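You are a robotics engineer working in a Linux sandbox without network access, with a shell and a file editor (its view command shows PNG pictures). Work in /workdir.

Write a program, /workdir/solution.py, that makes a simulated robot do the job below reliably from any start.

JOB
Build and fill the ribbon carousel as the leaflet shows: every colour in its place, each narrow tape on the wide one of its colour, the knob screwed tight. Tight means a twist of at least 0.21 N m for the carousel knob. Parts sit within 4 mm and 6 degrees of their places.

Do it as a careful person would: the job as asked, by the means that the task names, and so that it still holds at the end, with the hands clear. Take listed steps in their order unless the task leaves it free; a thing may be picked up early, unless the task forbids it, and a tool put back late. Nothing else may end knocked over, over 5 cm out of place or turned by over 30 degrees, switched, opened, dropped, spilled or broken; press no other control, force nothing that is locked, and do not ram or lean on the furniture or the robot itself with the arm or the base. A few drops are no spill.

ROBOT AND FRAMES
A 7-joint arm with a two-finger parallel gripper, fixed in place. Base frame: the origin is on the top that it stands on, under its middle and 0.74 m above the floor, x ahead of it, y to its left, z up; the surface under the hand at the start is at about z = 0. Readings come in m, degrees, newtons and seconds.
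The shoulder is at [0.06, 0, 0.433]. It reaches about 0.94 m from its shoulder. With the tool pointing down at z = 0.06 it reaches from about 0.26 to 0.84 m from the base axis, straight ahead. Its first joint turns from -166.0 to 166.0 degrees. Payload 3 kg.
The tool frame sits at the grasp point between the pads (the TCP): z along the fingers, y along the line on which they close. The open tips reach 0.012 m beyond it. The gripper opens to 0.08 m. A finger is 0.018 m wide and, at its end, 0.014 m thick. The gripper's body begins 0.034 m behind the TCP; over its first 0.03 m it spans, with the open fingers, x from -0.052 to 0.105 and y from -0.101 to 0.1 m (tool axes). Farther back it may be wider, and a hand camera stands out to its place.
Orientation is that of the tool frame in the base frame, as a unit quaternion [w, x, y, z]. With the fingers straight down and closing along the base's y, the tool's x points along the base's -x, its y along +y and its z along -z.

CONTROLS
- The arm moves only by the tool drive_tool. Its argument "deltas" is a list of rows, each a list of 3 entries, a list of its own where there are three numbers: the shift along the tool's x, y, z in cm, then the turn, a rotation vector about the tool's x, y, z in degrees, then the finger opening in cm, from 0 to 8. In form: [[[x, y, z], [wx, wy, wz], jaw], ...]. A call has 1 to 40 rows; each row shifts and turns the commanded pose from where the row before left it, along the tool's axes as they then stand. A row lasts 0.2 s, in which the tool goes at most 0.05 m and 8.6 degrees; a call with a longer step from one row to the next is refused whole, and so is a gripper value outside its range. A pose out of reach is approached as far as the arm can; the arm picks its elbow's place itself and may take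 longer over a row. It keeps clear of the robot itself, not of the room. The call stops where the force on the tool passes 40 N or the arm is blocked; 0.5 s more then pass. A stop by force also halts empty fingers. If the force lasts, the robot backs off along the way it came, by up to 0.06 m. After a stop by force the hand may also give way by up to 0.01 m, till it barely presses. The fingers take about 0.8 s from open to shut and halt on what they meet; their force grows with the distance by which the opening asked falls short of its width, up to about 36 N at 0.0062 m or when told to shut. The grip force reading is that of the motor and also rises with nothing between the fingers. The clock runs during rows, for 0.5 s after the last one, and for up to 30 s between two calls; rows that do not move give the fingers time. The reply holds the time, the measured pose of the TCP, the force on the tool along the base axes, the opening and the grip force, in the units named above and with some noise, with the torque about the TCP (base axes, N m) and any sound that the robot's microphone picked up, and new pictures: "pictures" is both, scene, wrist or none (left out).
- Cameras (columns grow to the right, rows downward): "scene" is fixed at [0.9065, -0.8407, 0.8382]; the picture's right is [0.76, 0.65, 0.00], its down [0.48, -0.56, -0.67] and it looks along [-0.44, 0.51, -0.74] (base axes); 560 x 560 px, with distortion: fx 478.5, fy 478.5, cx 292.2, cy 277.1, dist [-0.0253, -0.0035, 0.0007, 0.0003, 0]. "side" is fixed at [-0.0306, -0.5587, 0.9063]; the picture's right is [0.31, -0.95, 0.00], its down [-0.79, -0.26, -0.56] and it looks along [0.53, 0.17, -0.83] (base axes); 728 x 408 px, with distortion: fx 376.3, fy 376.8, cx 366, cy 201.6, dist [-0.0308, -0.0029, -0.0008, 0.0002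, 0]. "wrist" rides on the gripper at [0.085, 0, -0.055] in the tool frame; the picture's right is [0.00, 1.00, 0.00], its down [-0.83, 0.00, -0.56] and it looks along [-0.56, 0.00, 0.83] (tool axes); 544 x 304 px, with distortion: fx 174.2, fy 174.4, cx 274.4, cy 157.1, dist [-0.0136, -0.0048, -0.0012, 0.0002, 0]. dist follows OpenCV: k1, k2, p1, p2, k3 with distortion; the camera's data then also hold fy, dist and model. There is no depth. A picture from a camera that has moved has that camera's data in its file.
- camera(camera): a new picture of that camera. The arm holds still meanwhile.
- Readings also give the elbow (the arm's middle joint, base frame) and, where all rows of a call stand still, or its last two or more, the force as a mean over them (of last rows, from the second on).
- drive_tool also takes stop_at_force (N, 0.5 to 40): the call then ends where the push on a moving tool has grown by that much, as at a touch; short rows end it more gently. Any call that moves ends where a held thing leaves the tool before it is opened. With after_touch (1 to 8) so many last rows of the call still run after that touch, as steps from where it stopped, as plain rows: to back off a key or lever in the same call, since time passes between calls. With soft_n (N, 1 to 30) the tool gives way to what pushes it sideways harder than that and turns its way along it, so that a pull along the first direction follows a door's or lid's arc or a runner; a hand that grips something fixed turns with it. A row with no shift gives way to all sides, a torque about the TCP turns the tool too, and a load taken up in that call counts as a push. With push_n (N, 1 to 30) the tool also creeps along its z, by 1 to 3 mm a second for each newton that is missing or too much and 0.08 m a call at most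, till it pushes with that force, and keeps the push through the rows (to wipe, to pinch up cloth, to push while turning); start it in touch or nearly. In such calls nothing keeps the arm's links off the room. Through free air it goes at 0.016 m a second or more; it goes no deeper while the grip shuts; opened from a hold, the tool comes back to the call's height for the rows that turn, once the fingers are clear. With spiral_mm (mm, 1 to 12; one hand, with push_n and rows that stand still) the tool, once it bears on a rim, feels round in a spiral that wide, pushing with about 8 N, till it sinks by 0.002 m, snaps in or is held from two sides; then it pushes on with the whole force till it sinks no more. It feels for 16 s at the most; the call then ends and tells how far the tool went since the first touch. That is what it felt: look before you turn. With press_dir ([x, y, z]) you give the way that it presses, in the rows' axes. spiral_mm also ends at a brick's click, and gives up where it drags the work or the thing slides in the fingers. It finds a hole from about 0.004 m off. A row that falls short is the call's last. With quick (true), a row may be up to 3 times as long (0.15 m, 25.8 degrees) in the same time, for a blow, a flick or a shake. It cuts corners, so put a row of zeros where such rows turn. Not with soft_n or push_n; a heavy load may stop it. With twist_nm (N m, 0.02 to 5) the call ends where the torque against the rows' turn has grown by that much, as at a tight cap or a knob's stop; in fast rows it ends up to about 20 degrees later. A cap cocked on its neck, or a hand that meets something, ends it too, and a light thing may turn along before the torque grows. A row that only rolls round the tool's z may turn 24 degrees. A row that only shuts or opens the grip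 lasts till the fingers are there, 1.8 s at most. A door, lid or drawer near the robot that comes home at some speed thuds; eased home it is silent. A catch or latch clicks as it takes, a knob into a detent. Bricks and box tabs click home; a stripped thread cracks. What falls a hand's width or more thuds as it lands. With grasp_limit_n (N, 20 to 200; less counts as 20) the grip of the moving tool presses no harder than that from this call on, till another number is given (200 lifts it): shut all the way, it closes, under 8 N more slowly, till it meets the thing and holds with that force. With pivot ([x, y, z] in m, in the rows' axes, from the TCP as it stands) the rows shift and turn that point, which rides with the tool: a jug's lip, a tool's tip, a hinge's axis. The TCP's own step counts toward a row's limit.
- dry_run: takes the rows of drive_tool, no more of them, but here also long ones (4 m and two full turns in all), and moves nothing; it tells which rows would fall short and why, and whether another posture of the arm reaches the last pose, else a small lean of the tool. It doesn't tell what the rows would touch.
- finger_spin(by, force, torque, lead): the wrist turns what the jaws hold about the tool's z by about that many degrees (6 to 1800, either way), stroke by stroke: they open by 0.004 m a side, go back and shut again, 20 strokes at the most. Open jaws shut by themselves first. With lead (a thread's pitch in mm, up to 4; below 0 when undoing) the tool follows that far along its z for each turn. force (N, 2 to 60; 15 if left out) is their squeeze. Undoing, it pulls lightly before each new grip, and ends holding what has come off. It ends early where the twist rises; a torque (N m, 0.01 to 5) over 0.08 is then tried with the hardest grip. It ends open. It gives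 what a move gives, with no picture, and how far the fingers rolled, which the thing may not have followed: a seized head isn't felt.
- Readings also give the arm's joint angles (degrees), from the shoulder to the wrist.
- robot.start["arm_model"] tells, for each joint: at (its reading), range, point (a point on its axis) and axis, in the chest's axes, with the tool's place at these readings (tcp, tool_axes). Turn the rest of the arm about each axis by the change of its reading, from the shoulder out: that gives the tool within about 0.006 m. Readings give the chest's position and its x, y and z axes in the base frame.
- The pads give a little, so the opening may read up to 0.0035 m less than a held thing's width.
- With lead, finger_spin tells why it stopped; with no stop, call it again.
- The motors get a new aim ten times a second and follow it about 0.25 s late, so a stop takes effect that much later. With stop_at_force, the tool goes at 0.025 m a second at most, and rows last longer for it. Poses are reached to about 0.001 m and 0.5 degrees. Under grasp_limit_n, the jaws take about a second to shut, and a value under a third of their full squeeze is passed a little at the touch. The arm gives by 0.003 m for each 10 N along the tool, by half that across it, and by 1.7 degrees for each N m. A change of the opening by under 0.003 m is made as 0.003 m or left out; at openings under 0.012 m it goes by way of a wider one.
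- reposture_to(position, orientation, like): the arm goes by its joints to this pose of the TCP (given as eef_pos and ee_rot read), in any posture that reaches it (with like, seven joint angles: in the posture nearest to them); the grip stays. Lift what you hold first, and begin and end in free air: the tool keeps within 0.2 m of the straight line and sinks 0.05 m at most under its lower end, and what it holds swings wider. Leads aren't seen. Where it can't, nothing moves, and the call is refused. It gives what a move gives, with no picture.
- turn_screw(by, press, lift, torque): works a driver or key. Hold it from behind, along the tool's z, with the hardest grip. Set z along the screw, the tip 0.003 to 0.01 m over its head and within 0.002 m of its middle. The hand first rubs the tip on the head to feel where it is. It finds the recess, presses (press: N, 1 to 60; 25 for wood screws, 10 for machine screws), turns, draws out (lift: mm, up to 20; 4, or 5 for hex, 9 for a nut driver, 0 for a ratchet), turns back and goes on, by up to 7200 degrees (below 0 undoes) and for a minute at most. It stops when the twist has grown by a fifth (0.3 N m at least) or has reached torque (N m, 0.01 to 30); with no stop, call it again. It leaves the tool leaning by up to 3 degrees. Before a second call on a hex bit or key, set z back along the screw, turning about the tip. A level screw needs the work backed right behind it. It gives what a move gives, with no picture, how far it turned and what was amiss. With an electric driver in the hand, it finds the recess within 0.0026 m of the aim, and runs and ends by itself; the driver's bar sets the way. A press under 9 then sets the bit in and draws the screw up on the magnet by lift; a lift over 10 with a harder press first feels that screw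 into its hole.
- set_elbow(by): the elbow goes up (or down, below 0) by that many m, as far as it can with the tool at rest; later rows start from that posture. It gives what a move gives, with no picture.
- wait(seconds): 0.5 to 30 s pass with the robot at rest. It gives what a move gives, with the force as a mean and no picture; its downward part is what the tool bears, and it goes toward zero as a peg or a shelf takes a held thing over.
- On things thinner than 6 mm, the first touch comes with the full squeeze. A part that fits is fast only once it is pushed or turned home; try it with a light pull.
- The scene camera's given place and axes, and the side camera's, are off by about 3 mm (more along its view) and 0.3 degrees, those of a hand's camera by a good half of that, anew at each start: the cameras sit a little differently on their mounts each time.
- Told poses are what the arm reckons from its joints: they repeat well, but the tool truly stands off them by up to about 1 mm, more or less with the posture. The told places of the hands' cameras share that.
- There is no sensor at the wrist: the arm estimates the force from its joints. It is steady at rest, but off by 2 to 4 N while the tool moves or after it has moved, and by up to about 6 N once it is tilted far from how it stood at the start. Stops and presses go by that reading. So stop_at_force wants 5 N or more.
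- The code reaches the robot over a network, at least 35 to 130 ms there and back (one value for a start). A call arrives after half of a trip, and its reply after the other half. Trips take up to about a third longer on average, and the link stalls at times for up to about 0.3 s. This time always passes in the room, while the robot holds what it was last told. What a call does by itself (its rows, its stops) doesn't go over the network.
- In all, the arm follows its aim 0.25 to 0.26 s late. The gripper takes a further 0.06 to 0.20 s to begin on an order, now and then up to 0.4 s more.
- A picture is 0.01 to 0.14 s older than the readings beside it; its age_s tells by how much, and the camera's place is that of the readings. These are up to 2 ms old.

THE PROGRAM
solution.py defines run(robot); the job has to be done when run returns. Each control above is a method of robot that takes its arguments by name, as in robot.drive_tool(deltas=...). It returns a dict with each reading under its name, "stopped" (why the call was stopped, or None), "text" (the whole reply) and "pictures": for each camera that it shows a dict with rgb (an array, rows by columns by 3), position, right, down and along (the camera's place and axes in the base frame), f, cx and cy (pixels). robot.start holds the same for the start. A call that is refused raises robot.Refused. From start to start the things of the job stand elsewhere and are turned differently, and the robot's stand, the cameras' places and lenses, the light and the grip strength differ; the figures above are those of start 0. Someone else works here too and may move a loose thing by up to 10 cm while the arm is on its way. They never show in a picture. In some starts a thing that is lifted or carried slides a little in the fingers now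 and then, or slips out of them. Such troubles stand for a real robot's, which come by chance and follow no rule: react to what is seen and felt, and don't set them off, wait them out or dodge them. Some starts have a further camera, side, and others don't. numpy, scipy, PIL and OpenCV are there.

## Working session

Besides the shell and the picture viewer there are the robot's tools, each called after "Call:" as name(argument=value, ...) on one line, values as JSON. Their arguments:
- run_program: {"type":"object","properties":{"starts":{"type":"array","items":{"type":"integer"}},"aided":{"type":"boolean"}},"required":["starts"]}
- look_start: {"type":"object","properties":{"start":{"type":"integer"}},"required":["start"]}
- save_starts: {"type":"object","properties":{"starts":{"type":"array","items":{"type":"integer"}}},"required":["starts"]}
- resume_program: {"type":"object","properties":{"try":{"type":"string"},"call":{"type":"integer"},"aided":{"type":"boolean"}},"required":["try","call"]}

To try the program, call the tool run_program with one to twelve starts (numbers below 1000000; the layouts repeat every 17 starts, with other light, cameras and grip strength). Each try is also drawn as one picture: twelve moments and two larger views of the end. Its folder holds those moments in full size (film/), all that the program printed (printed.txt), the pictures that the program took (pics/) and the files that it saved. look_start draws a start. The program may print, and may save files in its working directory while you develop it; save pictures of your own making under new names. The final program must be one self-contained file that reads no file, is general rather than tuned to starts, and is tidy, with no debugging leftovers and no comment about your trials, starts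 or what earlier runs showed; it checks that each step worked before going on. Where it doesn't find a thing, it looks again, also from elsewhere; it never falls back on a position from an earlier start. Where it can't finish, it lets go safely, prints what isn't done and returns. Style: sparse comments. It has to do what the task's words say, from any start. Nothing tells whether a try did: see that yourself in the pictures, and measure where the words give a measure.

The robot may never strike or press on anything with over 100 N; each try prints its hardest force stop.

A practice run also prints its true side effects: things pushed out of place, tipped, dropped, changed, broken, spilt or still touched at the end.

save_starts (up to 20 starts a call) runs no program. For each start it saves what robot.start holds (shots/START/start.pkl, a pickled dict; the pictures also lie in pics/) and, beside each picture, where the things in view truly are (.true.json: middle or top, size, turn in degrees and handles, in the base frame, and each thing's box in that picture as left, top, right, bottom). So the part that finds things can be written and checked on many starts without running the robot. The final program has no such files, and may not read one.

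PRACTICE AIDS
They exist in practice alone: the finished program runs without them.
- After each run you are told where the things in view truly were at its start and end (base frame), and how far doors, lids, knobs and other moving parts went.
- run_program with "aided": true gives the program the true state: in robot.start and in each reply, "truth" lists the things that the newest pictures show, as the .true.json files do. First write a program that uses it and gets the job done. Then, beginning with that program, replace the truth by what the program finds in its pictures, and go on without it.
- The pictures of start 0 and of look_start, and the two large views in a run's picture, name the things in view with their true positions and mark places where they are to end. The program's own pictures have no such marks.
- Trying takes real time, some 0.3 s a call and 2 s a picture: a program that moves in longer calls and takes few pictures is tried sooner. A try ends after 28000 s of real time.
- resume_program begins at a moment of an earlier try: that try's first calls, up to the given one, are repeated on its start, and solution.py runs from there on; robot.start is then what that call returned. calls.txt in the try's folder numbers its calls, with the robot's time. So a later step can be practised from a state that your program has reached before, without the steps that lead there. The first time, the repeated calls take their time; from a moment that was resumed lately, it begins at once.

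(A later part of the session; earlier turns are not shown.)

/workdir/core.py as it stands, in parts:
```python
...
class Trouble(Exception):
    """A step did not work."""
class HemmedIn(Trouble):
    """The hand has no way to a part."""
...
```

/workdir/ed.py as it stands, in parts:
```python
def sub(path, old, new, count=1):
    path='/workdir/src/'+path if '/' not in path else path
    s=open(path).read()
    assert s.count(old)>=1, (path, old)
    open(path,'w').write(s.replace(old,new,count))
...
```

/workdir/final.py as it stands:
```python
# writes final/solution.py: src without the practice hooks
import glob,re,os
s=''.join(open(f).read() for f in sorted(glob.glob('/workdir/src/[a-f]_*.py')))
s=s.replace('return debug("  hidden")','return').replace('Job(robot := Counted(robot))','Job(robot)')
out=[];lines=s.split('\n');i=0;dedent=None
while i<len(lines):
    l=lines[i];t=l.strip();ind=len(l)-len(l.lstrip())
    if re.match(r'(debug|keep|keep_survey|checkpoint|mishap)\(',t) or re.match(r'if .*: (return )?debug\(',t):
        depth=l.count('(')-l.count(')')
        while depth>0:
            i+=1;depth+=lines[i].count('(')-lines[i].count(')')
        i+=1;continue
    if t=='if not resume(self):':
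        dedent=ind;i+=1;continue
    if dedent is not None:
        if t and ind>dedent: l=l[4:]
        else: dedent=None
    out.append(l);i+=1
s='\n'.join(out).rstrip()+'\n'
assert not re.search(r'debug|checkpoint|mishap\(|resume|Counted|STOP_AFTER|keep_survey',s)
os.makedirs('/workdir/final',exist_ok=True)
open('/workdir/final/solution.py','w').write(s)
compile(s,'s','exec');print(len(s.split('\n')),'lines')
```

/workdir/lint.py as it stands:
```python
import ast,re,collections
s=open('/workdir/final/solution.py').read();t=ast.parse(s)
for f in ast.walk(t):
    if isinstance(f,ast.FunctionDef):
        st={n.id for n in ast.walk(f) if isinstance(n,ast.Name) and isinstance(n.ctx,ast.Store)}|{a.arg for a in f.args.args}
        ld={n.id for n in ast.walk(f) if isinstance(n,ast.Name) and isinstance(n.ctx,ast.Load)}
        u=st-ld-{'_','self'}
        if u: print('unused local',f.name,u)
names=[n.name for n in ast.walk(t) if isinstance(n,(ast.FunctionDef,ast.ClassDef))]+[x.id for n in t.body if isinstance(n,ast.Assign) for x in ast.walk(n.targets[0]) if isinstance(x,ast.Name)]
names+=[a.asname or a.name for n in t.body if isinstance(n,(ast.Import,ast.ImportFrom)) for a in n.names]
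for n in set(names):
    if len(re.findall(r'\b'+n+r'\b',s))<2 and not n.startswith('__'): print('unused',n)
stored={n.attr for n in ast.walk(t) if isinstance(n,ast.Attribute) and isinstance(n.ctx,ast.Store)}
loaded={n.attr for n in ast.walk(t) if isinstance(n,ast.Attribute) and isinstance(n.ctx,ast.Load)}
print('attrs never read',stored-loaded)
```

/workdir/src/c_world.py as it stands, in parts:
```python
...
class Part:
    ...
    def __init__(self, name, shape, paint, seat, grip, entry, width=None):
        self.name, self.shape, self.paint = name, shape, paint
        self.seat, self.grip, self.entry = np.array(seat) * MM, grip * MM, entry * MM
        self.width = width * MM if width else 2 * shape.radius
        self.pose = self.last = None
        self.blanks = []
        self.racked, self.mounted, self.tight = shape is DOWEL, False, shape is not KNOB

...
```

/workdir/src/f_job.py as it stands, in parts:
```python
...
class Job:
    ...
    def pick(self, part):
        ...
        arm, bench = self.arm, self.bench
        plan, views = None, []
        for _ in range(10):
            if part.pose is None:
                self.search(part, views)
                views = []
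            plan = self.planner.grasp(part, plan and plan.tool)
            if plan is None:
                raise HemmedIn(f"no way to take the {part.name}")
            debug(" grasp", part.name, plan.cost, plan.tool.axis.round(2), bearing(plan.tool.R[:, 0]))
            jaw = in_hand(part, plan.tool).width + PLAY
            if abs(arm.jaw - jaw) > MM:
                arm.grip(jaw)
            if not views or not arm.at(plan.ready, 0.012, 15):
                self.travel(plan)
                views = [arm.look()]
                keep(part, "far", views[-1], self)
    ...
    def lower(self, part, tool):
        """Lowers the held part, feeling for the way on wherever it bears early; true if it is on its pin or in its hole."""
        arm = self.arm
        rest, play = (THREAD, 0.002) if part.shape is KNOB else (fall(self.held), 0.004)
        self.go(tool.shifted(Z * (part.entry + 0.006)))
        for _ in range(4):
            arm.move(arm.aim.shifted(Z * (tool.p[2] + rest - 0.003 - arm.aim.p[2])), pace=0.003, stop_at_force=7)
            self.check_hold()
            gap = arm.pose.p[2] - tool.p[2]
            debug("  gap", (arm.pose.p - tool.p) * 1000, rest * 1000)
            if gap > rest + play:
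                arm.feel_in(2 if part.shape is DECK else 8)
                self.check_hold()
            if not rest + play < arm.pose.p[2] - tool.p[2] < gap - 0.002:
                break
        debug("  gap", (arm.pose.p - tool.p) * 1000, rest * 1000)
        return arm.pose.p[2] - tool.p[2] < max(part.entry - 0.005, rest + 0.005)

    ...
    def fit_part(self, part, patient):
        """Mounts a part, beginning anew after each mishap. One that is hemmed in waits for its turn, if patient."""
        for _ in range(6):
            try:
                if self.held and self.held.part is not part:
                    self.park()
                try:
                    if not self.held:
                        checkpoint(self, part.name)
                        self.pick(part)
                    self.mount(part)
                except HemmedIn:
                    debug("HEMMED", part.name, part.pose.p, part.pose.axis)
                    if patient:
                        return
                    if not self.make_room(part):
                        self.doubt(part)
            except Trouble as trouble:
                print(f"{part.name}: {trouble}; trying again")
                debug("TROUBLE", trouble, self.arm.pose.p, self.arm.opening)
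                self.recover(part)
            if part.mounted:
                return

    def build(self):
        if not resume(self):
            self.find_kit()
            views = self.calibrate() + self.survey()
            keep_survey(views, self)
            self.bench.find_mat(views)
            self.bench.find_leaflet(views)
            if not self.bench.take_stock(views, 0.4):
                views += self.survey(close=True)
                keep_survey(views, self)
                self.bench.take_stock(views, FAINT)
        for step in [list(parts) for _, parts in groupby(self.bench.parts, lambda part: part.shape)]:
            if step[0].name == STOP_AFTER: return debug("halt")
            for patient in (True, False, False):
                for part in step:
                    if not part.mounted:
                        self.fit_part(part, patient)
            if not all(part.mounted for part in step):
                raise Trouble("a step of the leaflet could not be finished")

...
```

```bash
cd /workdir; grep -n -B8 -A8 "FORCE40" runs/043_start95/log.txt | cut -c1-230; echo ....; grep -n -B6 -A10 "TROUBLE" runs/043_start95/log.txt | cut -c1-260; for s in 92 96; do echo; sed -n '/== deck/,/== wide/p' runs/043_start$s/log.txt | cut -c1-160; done
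```

```text
120-  spot red spool 0.932 [0.0, -0.04, -0.35] [0.2518, -0.537, 0.0081] 0.037
121- grasp red spool 2.648 [-0.0, 0.0, -1.0] -130.0
122-  spot red spool 0.91 [0.2392, 0.2781, 0.238] [0.2521, -0.5367, 0.0083] 0.138
123-  closed 0.051 0.052 [0.16, -0.0, 21.41]
124- berth 0.557 119.796
125-route 2 [[0.272, -0.328, 0.224], [0.272, -0.328, 0.114]] [-57.0, 21.0, -0.0, 155.0, -0.0, 4.0, 3.0]
126-  held 0.814 [0.01, 0.24, -0.67] [-0.0, -0.04, 0.0]
127-  base 0.687 [-0.29, -0.2, 0.0] 0.391
128:FORCE40 drive_tool 146 {'stop_at_force': 7}
129-   SHORT [-0.12, 0.02, 3.66] stopped in row 18: the force on the tool passed its limit at 40 N (the readings are from after the stop); the commanded pose is now the measured one [-57.0, 34.0, -0.0, 150.0, 1.0, -4.0, 2.0] 
130-  gap [-0.02, -0.14, 0.66] 0.0
131-  gap [-0.02, -0.14, 0.66] 0.0
132-  base 0.639 [-0.09, -0.1, 0.0] -0.224
133-  after 0.916 [-0.64, -0.01, -0.25] 0.333
134-== deck call 149 t 280.9
135- grasp deck 0.206 [0.0, -0.0, -1.0] 100.0
136-route 2 [[0.271, -0.328, 0.211], [0.251, -0.679, 0.111]] [-74.0, 54.0, 0.0, 85.0, 0.0, 41.0, 6.0]
....
149-  pressed {'spiral_mm': 3} [0.1, 0.3, -42.3]
150-  gap [0.74, 0.87, 21.39] 24.991
151-  after 0.567 [-0.2375, 0.6868, 0.6502] 0.086
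152-== wide green tape call 171 t 328.4
153- grasp wide green tape 7.501 [-0.38, -0.69, -0.61] -144.345
154-route 2 [[0.234, -0.32, 0.222], [0.246, 0.059, 0.072]] [37.0, 32.0, -3.0, 153.0, -28.0, 47.0, 18.0]
155:TROUBLE the arm did not get through [0.2342, -0.3203, 0.2221] 0.058
156-  spot wide green tape 0.02 [0.0, 0.0, 0.0] [0.2151, -0.0031, 0.0066] 20.542
157-== wide green tape call 178 t 342.5
158-route 1 [[0.305, 0.002, 0.14]] [-43.0, 11.0, 22.0, 170.0, -86.0, 4.0, 53.0]
159-route 1 [[0.305, 0.002, 0.14]] [31.0, 10.0, -9.0, 170.0, 84.0, 2.0, 58.0]
160-route 2 [[0.427, 0.017, 0.16], [0.255, 0.002, 0.14]] [-43.0, 9.0, 17.0, 172.0, -111.0, 3.0, -65.0]
161- grasp wide green tape 6.8 [-0.43, -0.06, -0.9] -35.004
162-route 2 [[0.359, 0.008, 0.139], [0.249, 0.006, 0.095]] [2.0, 17.0, -1.0, 171.0, -8.0, 18.0, -139.0]
163-  spot wide green tape 0.861 [0.45, -0.34, -0.06] [0.215, -0.0039, 0.0071] 18.663
164-  twins 0.844 0.557
165- grasp wide green tape 6.445 [-0.43, -0.05, -0.9] -35.95

== deck call 145 t 256.4
 grasp deck 2.031 [-0.13, 0.11, -0.98] 139.989
route 2 [[0.602, 0.166, 0.162], [0.274, -0.103, 0.11]] [-24.0, 14.0, 7.0, 172.0, 35.0, 4.0, -13.0]
  spot deck 0.715 [-0.84, 1.14, 0.82] [0.2636, -0.0939, 0.0096] 0.064
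 grasp deck 1.765 [-0.13, 0.11, -0.98] 139.996
  spot deck 0.716 [0.21, 0.14, -0.01] [0.2638, -0.0937, 0.0096] 0.147
  closed 0.022 0.022 [-5.1, -0.0, 26.56]
 berth 0.174 -129.602
route 2 [[0.403, -0.012, 0.197], [0.482, 0.095, 0.191]] [18.0, 12.0, -4.0, 144.0, -10.0, 32.0, -28.0]
  held 0.646 [0.1073, -0.0713, 0.0162] [0.01, -0.19, 0.09]
  gap [-0.28, -0.31, 81.96] 25.044
  pressed {'spiral_mm': 3} [0.37, 1.09, -45.9]
  gap [-0.08, 1.39, 21.66] 25.044
  gap [-0.08, 1.39, 21.66] 25.044
  after 0.627 [0.06, 0.95, 1.03] 0.081
== wide green tape call 164 t 294.0

== deck call 159 t 311.1
 grasp deck 1.881 [-0.13, 0.11, -0.98] -40.008
route 2 [[0.51, -0.015, 0.162], [0.274, -0.103, 0.11]] [-24.0, 14.0, 7.0, 172.0, 36.0, 4.0, -194.0]
  spot deck 0.677 [-0.3614, -0.0269, 0.2176] [0.2635, -0.0942, 0.0093] 0.055
 grasp deck 1.851 [-0.13, 0.11, -0.98] -39.996
  spot deck 0.661 [-0.289, -0.0514, 0.1437] [0.2632, -0.0943, 0.0094] 0.142
  closed 0.022 0.022 [4.39, 0.0, 26.0]
 berth 0.196 -39.24
route 2 [[0.401, -0.023, 0.198], [0.483, 0.095, 0.19]] [5.0, 11.0, 6.0, 145.0, 13.0, 30.0, -141.0]
  held 0.611 [0.29, 0.68, -0.03] [0.02, -0.23, 0.2]
  gap [0.6, -0.12, 22.91] 25.744
  gap [0.6, -0.12, 22.91] 25.744
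  after 0.582 [0.89, 1.0, 0.48] 0.184
== wide green tape call 176 t 339.8
```

```bash
cd /workdir; python3 - <<'E'
from ed import sub
sub('f_job.py','tool.p[2] + rest - 0.003 - arm.aim.p[2]','tool.p[2] + rest - arm.aim.p[2]')
sub('c_world.py','''        self.blanks = []
''','''        self.blanks, self.trouble = [], f"the {name} does not sit in its place"
''')
sub('f_job.py','''                except HemmedIn:
''','''                except HemmedIn as trouble:
                    part.trouble = str(trouble)
''')
sub('f_job.py','''                print(f"{part.name}: {trouble}; trying again")
''','''                part.trouble = str(trouble)
                print(f"{part.name}: {trouble}; trying again")
''')
sub('f_job.py','''raise Trouble("a step of the leaflet could not be finished")''','''raise Trouble("; ".join(part.trouble for part in step if not part.mounted))''')
sub('f_job.py','''raise HemmedIn(f"no way to take the {part.name}")''','''raise HemmedIn(f"the {part.name} is out of reach or hemmed in")''')
E
./build.sh; python3 final.py; python3 lint.py; grep -h "  gap" runs/040*/log.txt | awk '{gsub(/[\[\],]/,""); print int($4-$5+100.5)-100}' | sort -n | uniq -c | head -20
```

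```text
1877 lines
unused local edges {'eye'}
attrs never read set()
      1 -4
      5 -3
      6 -2
     91 -1
    220 0
     83 1
      6 2
      1 3
      2 4
      2 5
      1 8
      2 13
     12 14
      5 15
      1 16
      1 28
      2 34
      3 35
      1 38
      6 42
```

Call:
run_program(starts=[101,102,103,104,105,106])

```text
start 101: the program ran to its end; ended at 798 s after 376 calls; force stops 0; side effects: none; picture: runs/044_start101/film.png
truly, at the start (base frame, m): spool dowel middle [0.428, 0.342, 0.038], turned 90.0 degrees; ribbon spool middle [0.218, 0.26, 0.022], turned 90.0 degrees; spool dowel middle [0.428, 0.387, 0.038], turned 90.0 degrees; ribbon spool middle [0.484, 0.467, 0.022], turned 174.0 degrees; spool dowel middle [0.428, 0.432, 0.038], turned 90.0 degrees; ribbon spool middle [0.483, 0.589, 0.022], turned 105.0 degrees; spool dowel middle [0.428, 0.477, 0.038], turned 90.0 degrees; ribbon spool middle [0.296, 0.255, 0.022], turned -32.0 degrees; carousel deck middle [0.253, 0.12, 0.035], turned 90.0 degrees; wide washi tape roll middle [0.452, 0.727, 0.022], turned 88.0 degrees; narrow washi tape roll middle [0.504, 0.26, 0.014], turned 169.0 degrees; wide washi tape roll middle [0.405, 0.033, 0.022], turned 125.0 degrees; narrow washi tape roll middle [0.157, 0.758, 0.015], turned -85.0 degrees; wide washi tape roll middle [0.325, 0.673, 0.022], turned -150.0 degrees; narrow washi tape roll middle [0.217, 0.624, 0.017], turned 17.0 degrees; wide washi tape roll middle [0.314, 0.797, 0.02], turned -16.0 degrees
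truly, at the end (base frame, m): spool dowel middle [0.273, 0.472, 0.044], turned -180.0 degrees; ribbon spool middle [0.273, 0.473, 0.044], turned 121.0 degrees; spool dowel middle [0.211, 0.41, 0.044], turned -91.0 degrees; ribbon spool middle [0.211, 0.409, 0.044], turned 46.0 degrees; spool dowel middle [0.274, 0.348, 0.044], turned 100.0 degrees; ribbon spool middle [0.274, 0.349, 0.044], turned 135.0 degrees; spool dowel middle [0.335, 0.41, 0.044], turned -146.0 degrees; ribbon spool middle [0.336, 0.411, 0.044], turned -11.0 degrees; carousel deck middle [0.274, 0.41, 0.088], turned 90.0 degrees; wide washi tape roll middle [0.235, 0.449, 0.081], turned -67.0 degrees; narrow washi tape roll middle [0.235, 0.449, 0.101], turned 141.0 degrees; wide washi tape roll middle [0.236, 0.373, 0.081], turned 45.0 degrees; narrow washi tape roll middle [0.236, 0.373, 0.101], turned 72.0 degrees; wide washi tape roll middle [0.312, 0.373, 0.081], turned 180.0 degrees; narrow washi tape roll middle [0.312, 0.373, 0.101], turned -54.0 degrees; wide washi tape roll middle [0.312, 0.449, 0.081], turned 105.0 degrees
sleeve: the sleeve left the fingers; trying again
The carousel is built and its knob is tight.

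start 102: the program ran to its end; ended at 926 s after 402 calls; force stops 1, the hardest at 40 N; side effects: none; picture: runs/044_start102/film.png
truly, at the start (base frame, m): spool dowel middle [0.392, -0.478, 0.038], turned 0.0 degrees; ribbon spool middle [0.31, -0.268, 0.022], turned 0.0 degrees; spool dowel middle [0.437, -0.478, 0.038], turned 0.0 degrees; ribbon spool middle [0.591, -0.438, 0.022], turned -89.0 degrees; spool dowel middle [0.482, -0.478, 0.038], turned 0.0 degrees; ribbon spool middle [0.61, -0.268, 0.022], turned 0.0 degrees; spool dowel middle [0.527, -0.478, 0.038], turned 0.0 degrees; ribbon spool middle [0.31, -0.358, 0.022], turned 0.0 degrees; carousel deck middle [0.17, -0.303, 0.035], turned 0.0 degrees; wide washi tape roll middle [0.708, -0.362, 0.022], turned 95.0 degrees; narrow washi tape roll middle [0.336, -0.547, 0.015], turned 96.0 degrees; wide washi tape roll middle [0.151, -0.467, 0.022], turned 151.0 degrees; narrow washi tape roll middle [0.854, -0.263, 0.013], turned 19.0 degrees; wide washi tape roll middle [0.69, -0.241, 0.022], turned -79.0 degrees; narrow washi tape roll middle [0.785, -0.204, 0.014], turned 4.0 degrees; wide washi tape roll middle [0.755, -0.479, 0.022], turned 29.0 degrees
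truly, at the end (base frame, m): spool dowel middle [0.521, -0.325, 0.044], turned 95.0 degrees; ribbon spool middle [0.521, -0.324, 0.044], turned -19.0 degrees; spool dowel middle [0.459, -0.262, 0.044], turned 176.0 degrees; ribbon spool middle [0.459, -0.261, 0.044], turned -139.0 degrees; spool dowel middle [0.397, -0.323, 0.044], turned 5.0 degrees; ribbon spool middle [0.396, -0.324, 0.044], turned -30.0 degrees; spool dowel middle [0.458, -0.386, 0.044], turned 128.0 degrees; ribbon spool middle [0.459, -0.386, 0.044], turned 17.0 degrees; carousel deck middle [0.459, -0.324, 0.088], turned -1.0 degrees; wide washi tape roll middle [0.499, -0.287, 0.081], turned 63.0 degrees; narrow washi tape roll middle [0.499, -0.287, 0.101], turned 45.0 degrees; wide washi tape roll middle [0.423, -0.285, 0.081], turned 51.0 degrees; narrow washi tape roll middle [0.422, -0.285, 0.101], turned 9.0 degrees; wide washi tape roll middle [0.42, -0.362, 0.082], turned -91.0 degrees; narrow washi tape roll middle [0.42, -0.362, 0.102], turned 13.0 degrees; wide washi tape roll middle [0.497, -0.364, 0.082], turned 135.0 degrees
red spool: the red spool left the fingers; trying again
The carousel is built and its knob is tight.

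start 103: the program ran to its end; ended at 821 s after 382 calls; force stops 0; side effects: none; picture: runs/044_start103/film.png
truly, at the start (base frame, m): spool dowel middle [0.428, -0.458, 0.038], turned 90.0 degrees; ribbon spool middle [0.218, -0.54, 0.022], turned 90.0 degrees; spool dowel middle [0.428, -0.413, 0.038], turned 90.0 degrees; ribbon spool middle [0.308, -0.24, 0.022], turned 90.0 degrees; spool dowel middle [0.428, -0.368, 0.038], turned 90.0 degrees; ribbon spool middle [0.228, -0.213, 0.022], turned -37.0 degrees; spool dowel middle [0.428, -0.323, 0.038], turned 90.0 degrees; ribbon spool middle [0.507, -0.506, 0.019], turned -66.0 degrees; carousel deck middle [0.253, -0.68, 0.035], turned 90.0 degrees; wide washi tape roll middle [0.483, -0.181, 0.022], turned -120.0 degrees; narrow washi tape roll middle [0.485, -0.386, 0.017], turned 142.0 degrees; wide washi tape roll middle [0.383, -0.566, 0.022], turned 175.0 degrees; narrow washi tape roll middle [0.374, -0.04, 0.017], turned -162.0 degrees; wide washi tape roll middle [0.479, -0.088, 0.022], turned 151.0 degrees; narrow washi tape roll middle [0.337, -0.167, 0.017], turned 131.0 degrees; wide washi tape roll middle [0.429, -0.262, 0.022], turned -113.0 degrees
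truly, at the end (base frame, m): spool dowel middle [0.274, -0.326, 0.044], turned -90.0 degrees; ribbon spool middle [0.273, -0.326, 0.044], turned -30.0 degrees; spool dowel middle [0.213, -0.389, 0.044], turned 94.0 degrees; ribbon spool middle [0.213, -0.39, 0.044], turned 1.0 degrees; spool dowel middle [0.275, -0.45, 0.044], turned -179.0 degrees; ribbon spool middle [0.276, -0.45, 0.044], turned -76.0 degrees; spool dowel middle [0.337, -0.388, 0.044], turned -161.0 degrees; ribbon spool middle [0.336, -0.387, 0.044], turned -45.0 degrees; carousel deck middle [0.274, -0.388, 0.088], turned 91.0 degrees; wide washi tape roll middle [0.236, -0.352, 0.081], turned 111.0 degrees; narrow washi tape roll middle [0.236, -0.351, 0.101], turned 73.0 degrees; wide washi tape roll middle [0.237, -0.427, 0.081], turned 135.0 degrees; narrow washi tape roll middle [0.237, -0.426, 0.101], turned 129.0 degrees; wide washi tape roll middle [0.312, -0.426, 0.081], turned -89.0 degrees; narrow washi tape roll middle [0.312, -0.425, 0.101], turned -108.0 degrees; wide washi tape roll middle [0.312, -0.35, 0.081], turned -163.0 degrees
The carousel is built and its knob is tight.

start 104: the program ran to its end; ended at 1277 s after 300 calls; force stops 1, the hardest at 40 N; side effects: none; picture: runs/044_start104/film.png
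truly, at the start (base frame, m): spool dowel middle [0.616, 0.01, 0.038], turned 45.0 degrees; ribbon spool middle [0.409, 0.1, 0.022], turned 45.0 degrees; spool dowel middle [0.647, 0.042, 0.038], turned 45.0 degrees; ribbon spool middle [0.81, 0.369, 0.022], turned -119.0 degrees; spool dowel middle [0.679, 0.074, 0.038], turned 45.0 degrees; ribbon spool middle [0.716, 0.207, 0.022], turned 136.0 degrees; spool dowel middle [0.711, 0.106, 0.038], turned 45.0 degrees; ribbon spool middle [0.472, 0.037, 0.022], turned 45.0 degrees; carousel deck middle [0.37, -0.056, 0.035], turned -41.0 degrees; wide washi tape roll middle [0.734, 0.313, 0.022], turned 45.0 degrees; narrow washi tape roll middle [0.576, -0.091, 0.017], turned 96.0 degrees; wide washi tape roll middle [0.503, -0.122, 0.022], turned -94.0 degrees; narrow washi tape roll middle [0.678, 0.468, 0.013], turned 51.0 degrees; wide washi tape roll middle [0.695, 0.377, 0.022], turned -10.0 degrees; narrow washi tape roll middle [0.799, 0.275, 0.017], turned 0.0 degrees; wide washi tape roll middle [0.782, 0.103, 0.022], turned 0.0 degrees
truly, at the end (base frame, m): spool dowel middle [0.597, 0.212, 0.044], turned 130.0 degrees; ribbon spool middle [0.433, 0.199, 0.022], turned 30.0 degrees; spool dowel middle [0.51, 0.211, 0.044], turned -129.0 degrees; ribbon spool middle [0.509, 0.211, 0.044], turned 31.0 degrees; spool dowel middle [0.51, 0.123, 0.044], turned 58.0 degrees; ribbon spool middle [0.51, 0.123, 0.044], turned 22.0 degrees; spool dowel middle [0.598, 0.124, 0.044], turned 177.0 degrees; ribbon spool middle [0.599, 0.124, 0.044], turned 20.0 degrees; carousel deck middle [0.37, -0.056, 0.035], turned -41.0 degrees; wide washi tape roll middle [0.734, 0.313, 0.022], turned 45.0 degrees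; narrow washi tape roll middle [0.576, -0.091, 0.017], turned 96.0 degrees; wide washi tape roll middle [0.503, -0.122, 0.022], turned -94.0 degrees; narrow washi tape roll middle [0.677, 0.468, 0.013], turned 51.0 degrees; wide washi tape roll middle [0.695, 0.377, 0.022], turned -10.0 degrees; narrow washi tape roll middle [0.799, 0.275, 0.017], turned 0.0 degrees; wide washi tape roll middle [0.782, 0.103, 0.022], turned 0.0 degrees
red spool: the red spool left the fingers; trying again
red spool: the hand was held up; trying again
red spool: the hand was held up; trying again
red spool: the hand was held up; trying again
red spool: the hand was held up; trying again
red spool: the hand was held up; trying again
red spool: the hand was held up; trying again
red spool: the hand was held up; trying again
red spool: the hand was held up; trying again
red spool: the hand was held up; trying again
red spool: the hand was held up; trying again
red spool: the hand was held up; trying again
red spool: the hand was held up; trying again
red spool: the hand was held up; trying again
red spool: the hand was held up; trying again
red spool: the hand was held up; trying again
red spool: the hand was held up; trying again
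red spool: the hand was held up; trying again
Stopped: the hand was held up.
Not done: red spool, deck, wide green tape, wide yellow tape, wide blue tape, wide pink tape, narrow green tape, narrow yellow tape, narrow blue tape, narrow pink tape, sleeve, knob.

start 105: the program ran to its end; ended at 811 s after 362 calls; force stops 0; side effects: none; picture: runs/044_start105/film.png
truly, at the start (base frame, m): spool dowel middle [0.545, -0.06, 0.038], turned 45.0 degrees; ribbon spool middle [0.355, -0.007, 0.022], turned -144.0 degrees; spool dowel middle [0.577, -0.029, 0.038], turned 45.0 degrees; ribbon spool middle [0.781, 0.089, 0.022], turned 113.0 degrees; spool dowel middle [0.608, 0.003, 0.038], turned 45.0 degrees; ribbon spool middle [0.579, 0.197, 0.022], turned -124.0 degrees; spool dowel middle [0.64, 0.035, 0.038], turned 45.0 degrees; ribbon spool middle [0.68, 0.0, 0.022], turned -162.0 degrees; carousel deck middle [0.264, -0.094, 0.035], turned 45.0 degrees; wide washi tape roll middle [0.706, 0.294, 0.022], turned -4.0 degrees; narrow washi tape roll middle [0.496, -0.165, 0.017], turned -89.0 degrees; wide washi tape roll middle [0.442, -0.108, 0.022], turned 71.0 degrees; narrow washi tape roll middle [0.65, 0.435, 0.014], turned 122.0 degrees; wide washi tape roll middle [0.559, 0.284, 0.022], turned -66.0 degrees; narrow washi tape roll middle [0.737, 0.202, 0.017], turned -93.0 degrees; wide washi tape roll middle [0.567, -0.122, 0.022], turned -61.0 degrees
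truly, at the end (base frame, m): spool dowel middle [0.527, 0.14, 0.044], turned 123.0 degrees; ribbon spool middle [0.526, 0.141, 0.044], turned -148.0 degrees; spool dowel middle [0.439, 0.141, 0.044], turned -133.0 degrees; ribbon spool middle [0.439, 0.14, 0.044], turned -51.0 degrees; spool dowel middle [0.439, 0.053, 0.044], turned 59.0 degrees; ribbon spool middle [0.44, 0.052, 0.044], turned -129.0 degrees; spool dowel middle [0.527, 0.053, 0.044], turned 179.0 degrees; ribbon spool middle [0.528, 0.054, 0.044], turned -177.0 degrees; carousel deck middle [0.483, 0.097, 0.088], turned 136.0 degrees; wide washi tape roll middle [0.482, 0.15, 0.081], turned -178.0 degrees; narrow washi tape roll middle [0.482, 0.151, 0.101], turned -143.0 degrees; wide washi tape roll middle [0.43, 0.095, 0.081], turned -4.0 degrees; narrow washi tape roll middle [0.429, 0.096, 0.101], turned 155.0 degrees; wide washi tape roll middle [0.485, 0.043, 0.081], turned -84.0 degrees; narrow washi tape roll middle [0.485, 0.043, 0.101], turned 163.0 degrees; wide washi tape roll middle [0.538, 0.097, 0.081], turned 104.0 degrees
The carousel is built and its knob is tight.

start 106: the program ran to its end; ended at 790 s after 362 calls; force stops 0; side effects: none; picture: runs/044_start106/film.png
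truly, at the start (base frame, m): spool dowel middle [0.428, -0.458, 0.038], turned 90.0 degrees; ribbon spool middle [0.194, -0.547, 0.022], turned -147.0 degrees; spool dowel middle [0.428, -0.413, 0.038], turned 90.0 degrees; ribbon spool middle [0.486, -0.373, 0.022], turned 117.0 degrees; spool dowel middle [0.428, -0.368, 0.038], turned 90.0 degrees; ribbon spool middle [0.481, -0.27, 0.022], turned -18.0 degrees; spool dowel middle [0.428, -0.323, 0.038], turned 90.0 degrees; ribbon spool middle [0.308, -0.54, 0.022], turned 90.0 degrees; carousel deck middle [0.253, -0.68, 0.035], turned 90.0 degrees; wide washi tape roll middle [0.353, -0.243, 0.022], turned 13.0 degrees; narrow washi tape roll middle [0.4, -0.597, 0.017], turned -14.0 degrees; wide washi tape roll middle [0.399, -0.692, 0.022], turned -53.0 degrees; narrow washi tape roll middle [0.187, -0.166, 0.017], turned -59.0 degrees; wide washi tape roll middle [0.262, -0.012, 0.022], turned 70.0 degrees; narrow washi tape roll middle [0.487, -0.16, 0.017], turned -28.0 degrees; wide washi tape roll middle [0.406, -0.128, 0.022], turned 147.0 degrees
truly, at the end (base frame, m): spool dowel middle [0.273, -0.328, 0.044], turned -96.0 degrees; ribbon spool middle [0.272, -0.328, 0.044], turned 112.0 degrees; spool dowel middle [0.211, -0.39, 0.044], turned 90.0 degrees; ribbon spool middle [0.211, -0.39, 0.044], turned 113.0 degrees; spool dowel middle [0.272, -0.452, 0.044], turned -180.0 degrees; ribbon spool middle [0.271, -0.452, 0.044], turned 151.0 degrees; spool dowel middle [0.335, -0.39, 0.044], turned -81.0 degrees; ribbon spool middle [0.335, -0.391, 0.044], turned 60.0 degrees; carousel deck middle [0.272, -0.391, 0.088], turned 89.0 degrees; wide washi tape roll middle [0.235, -0.352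, 0.081], turned 12.0 degrees; narrow washi tape roll middle [0.234, -0.352, 0.101], turned -176.0 degrees; wide washi tape roll middle [0.234, -0.429, 0.081], turned 6.0 degrees; narrow washi tape roll middle [0.233, -0.429, 0.101], turned -110.0 degrees; wide washi tape roll middle [0.31, -0.429, 0.082], turned 9.0 degrees; narrow washi tape roll middle [0.309, -0.43, 0.102], turned 104.0 degrees; wide washi tape roll middle [0.311, -0.353, 0.082], turned 57.0 degrees
The carousel is built and its knob is tight.
```

```bash
cd /workdir && grep -n -E "SHORT|FORCE40|TROUBLE" runs/044_start104/log.txt | head -60; wc -l runs/044_start104/log.txt; cat runs/044_start104/printed.txt | tail -30
```

```text
98:FORCE40 drive_tool 110 {'stop_at_force': 7}
99:   SHORT [-0.2095, 0.2401, 0.3591] stopped in row 17: the force on the tool passed its limit at 40 N (the readings are from after the stop); the commanded pose is now the measured one [15.0, 38.0, 0.0, 137.0, -2.0, 6.0, -58.0] 
137:TROUBLE the red spool left the fingers [0.4865, 0.144, 0.1868] 0.0
148:TROUBLE the hand was held up [0.4378, 0.1974, 0.0358] 0.066
156:TROUBLE the hand was held up [0.4378, 0.1979, 0.0352] 0.066
164:TROUBLE the hand was held up [0.4377, 0.1977, 0.035] 0.066
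172:TROUBLE the hand was held up [0.4369, 0.1973, 0.0351] 0.066
180:TROUBLE the hand was held up [0.4376, 0.1977, 0.0351] 0.066
188:TROUBLE the hand was held up [0.437, 0.1973, 0.0354] 0.066
196:TROUBLE the hand was held up [0.4375, 0.1973, 0.0353] 0.066
204:TROUBLE the hand was held up [0.4377, 0.1974, 0.0353] 0.066
212:TROUBLE the hand was held up [0.4372, 0.1971, 0.0351] 0.066
220:TROUBLE the hand was held up [0.4378, 0.1971, 0.0353] 0.066
228:TROUBLE the hand was held up [0.4377, 0.1973, 0.0352] 0.066
236:TROUBLE the hand was held up [0.4374, 0.1974, 0.035] 0.066
244:TROUBLE the hand was held up [0.4376, 0.1978, 0.035] 0.066
252:TROUBLE the hand was held up [0.4375, 0.198, 0.0348] 0.066
260:TROUBLE the hand was held up [0.4391, 0.1971, 0.0373] 0.066
268:TROUBLE the hand was held up [0.4392, 0.1977, 0.0374] 0.066
276:TROUBLE the hand was held up [0.439, 0.1965, 0.0371] 0.066
286 runs/044_start104/log.txt
red spool: the red spool left the fingers; trying again
red spool: the hand was held up; trying again
red spool: the hand was held up; trying again
red spool: the hand was held up; trying again
red spool: the hand was held up; trying again
red spool: the hand was held up; trying again
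red spool: the hand was held up; trying again
red spool: the hand was held up; trying again
red spool: the hand was held up; trying again
red spool: the hand was held up; trying again
red spool: the hand was held up; trying again
red spool: the hand was held up; trying again
red spool: the hand was held up; trying again
red spool: the hand was held up; trying again
red spool: the hand was held up; trying again
red spool: the hand was held up; trying again
red spool: the hand was held up; trying again
red spool: the hand was held up; trying again
Stopped: the hand was held up.
Not done: red spool, deck, wide green tape, wide yellow tape, wide blue tape, wide pink tape, narrow green tape, narrow yellow tape, narrow blue tape, narrow pink tape, sleeve, knob.
```

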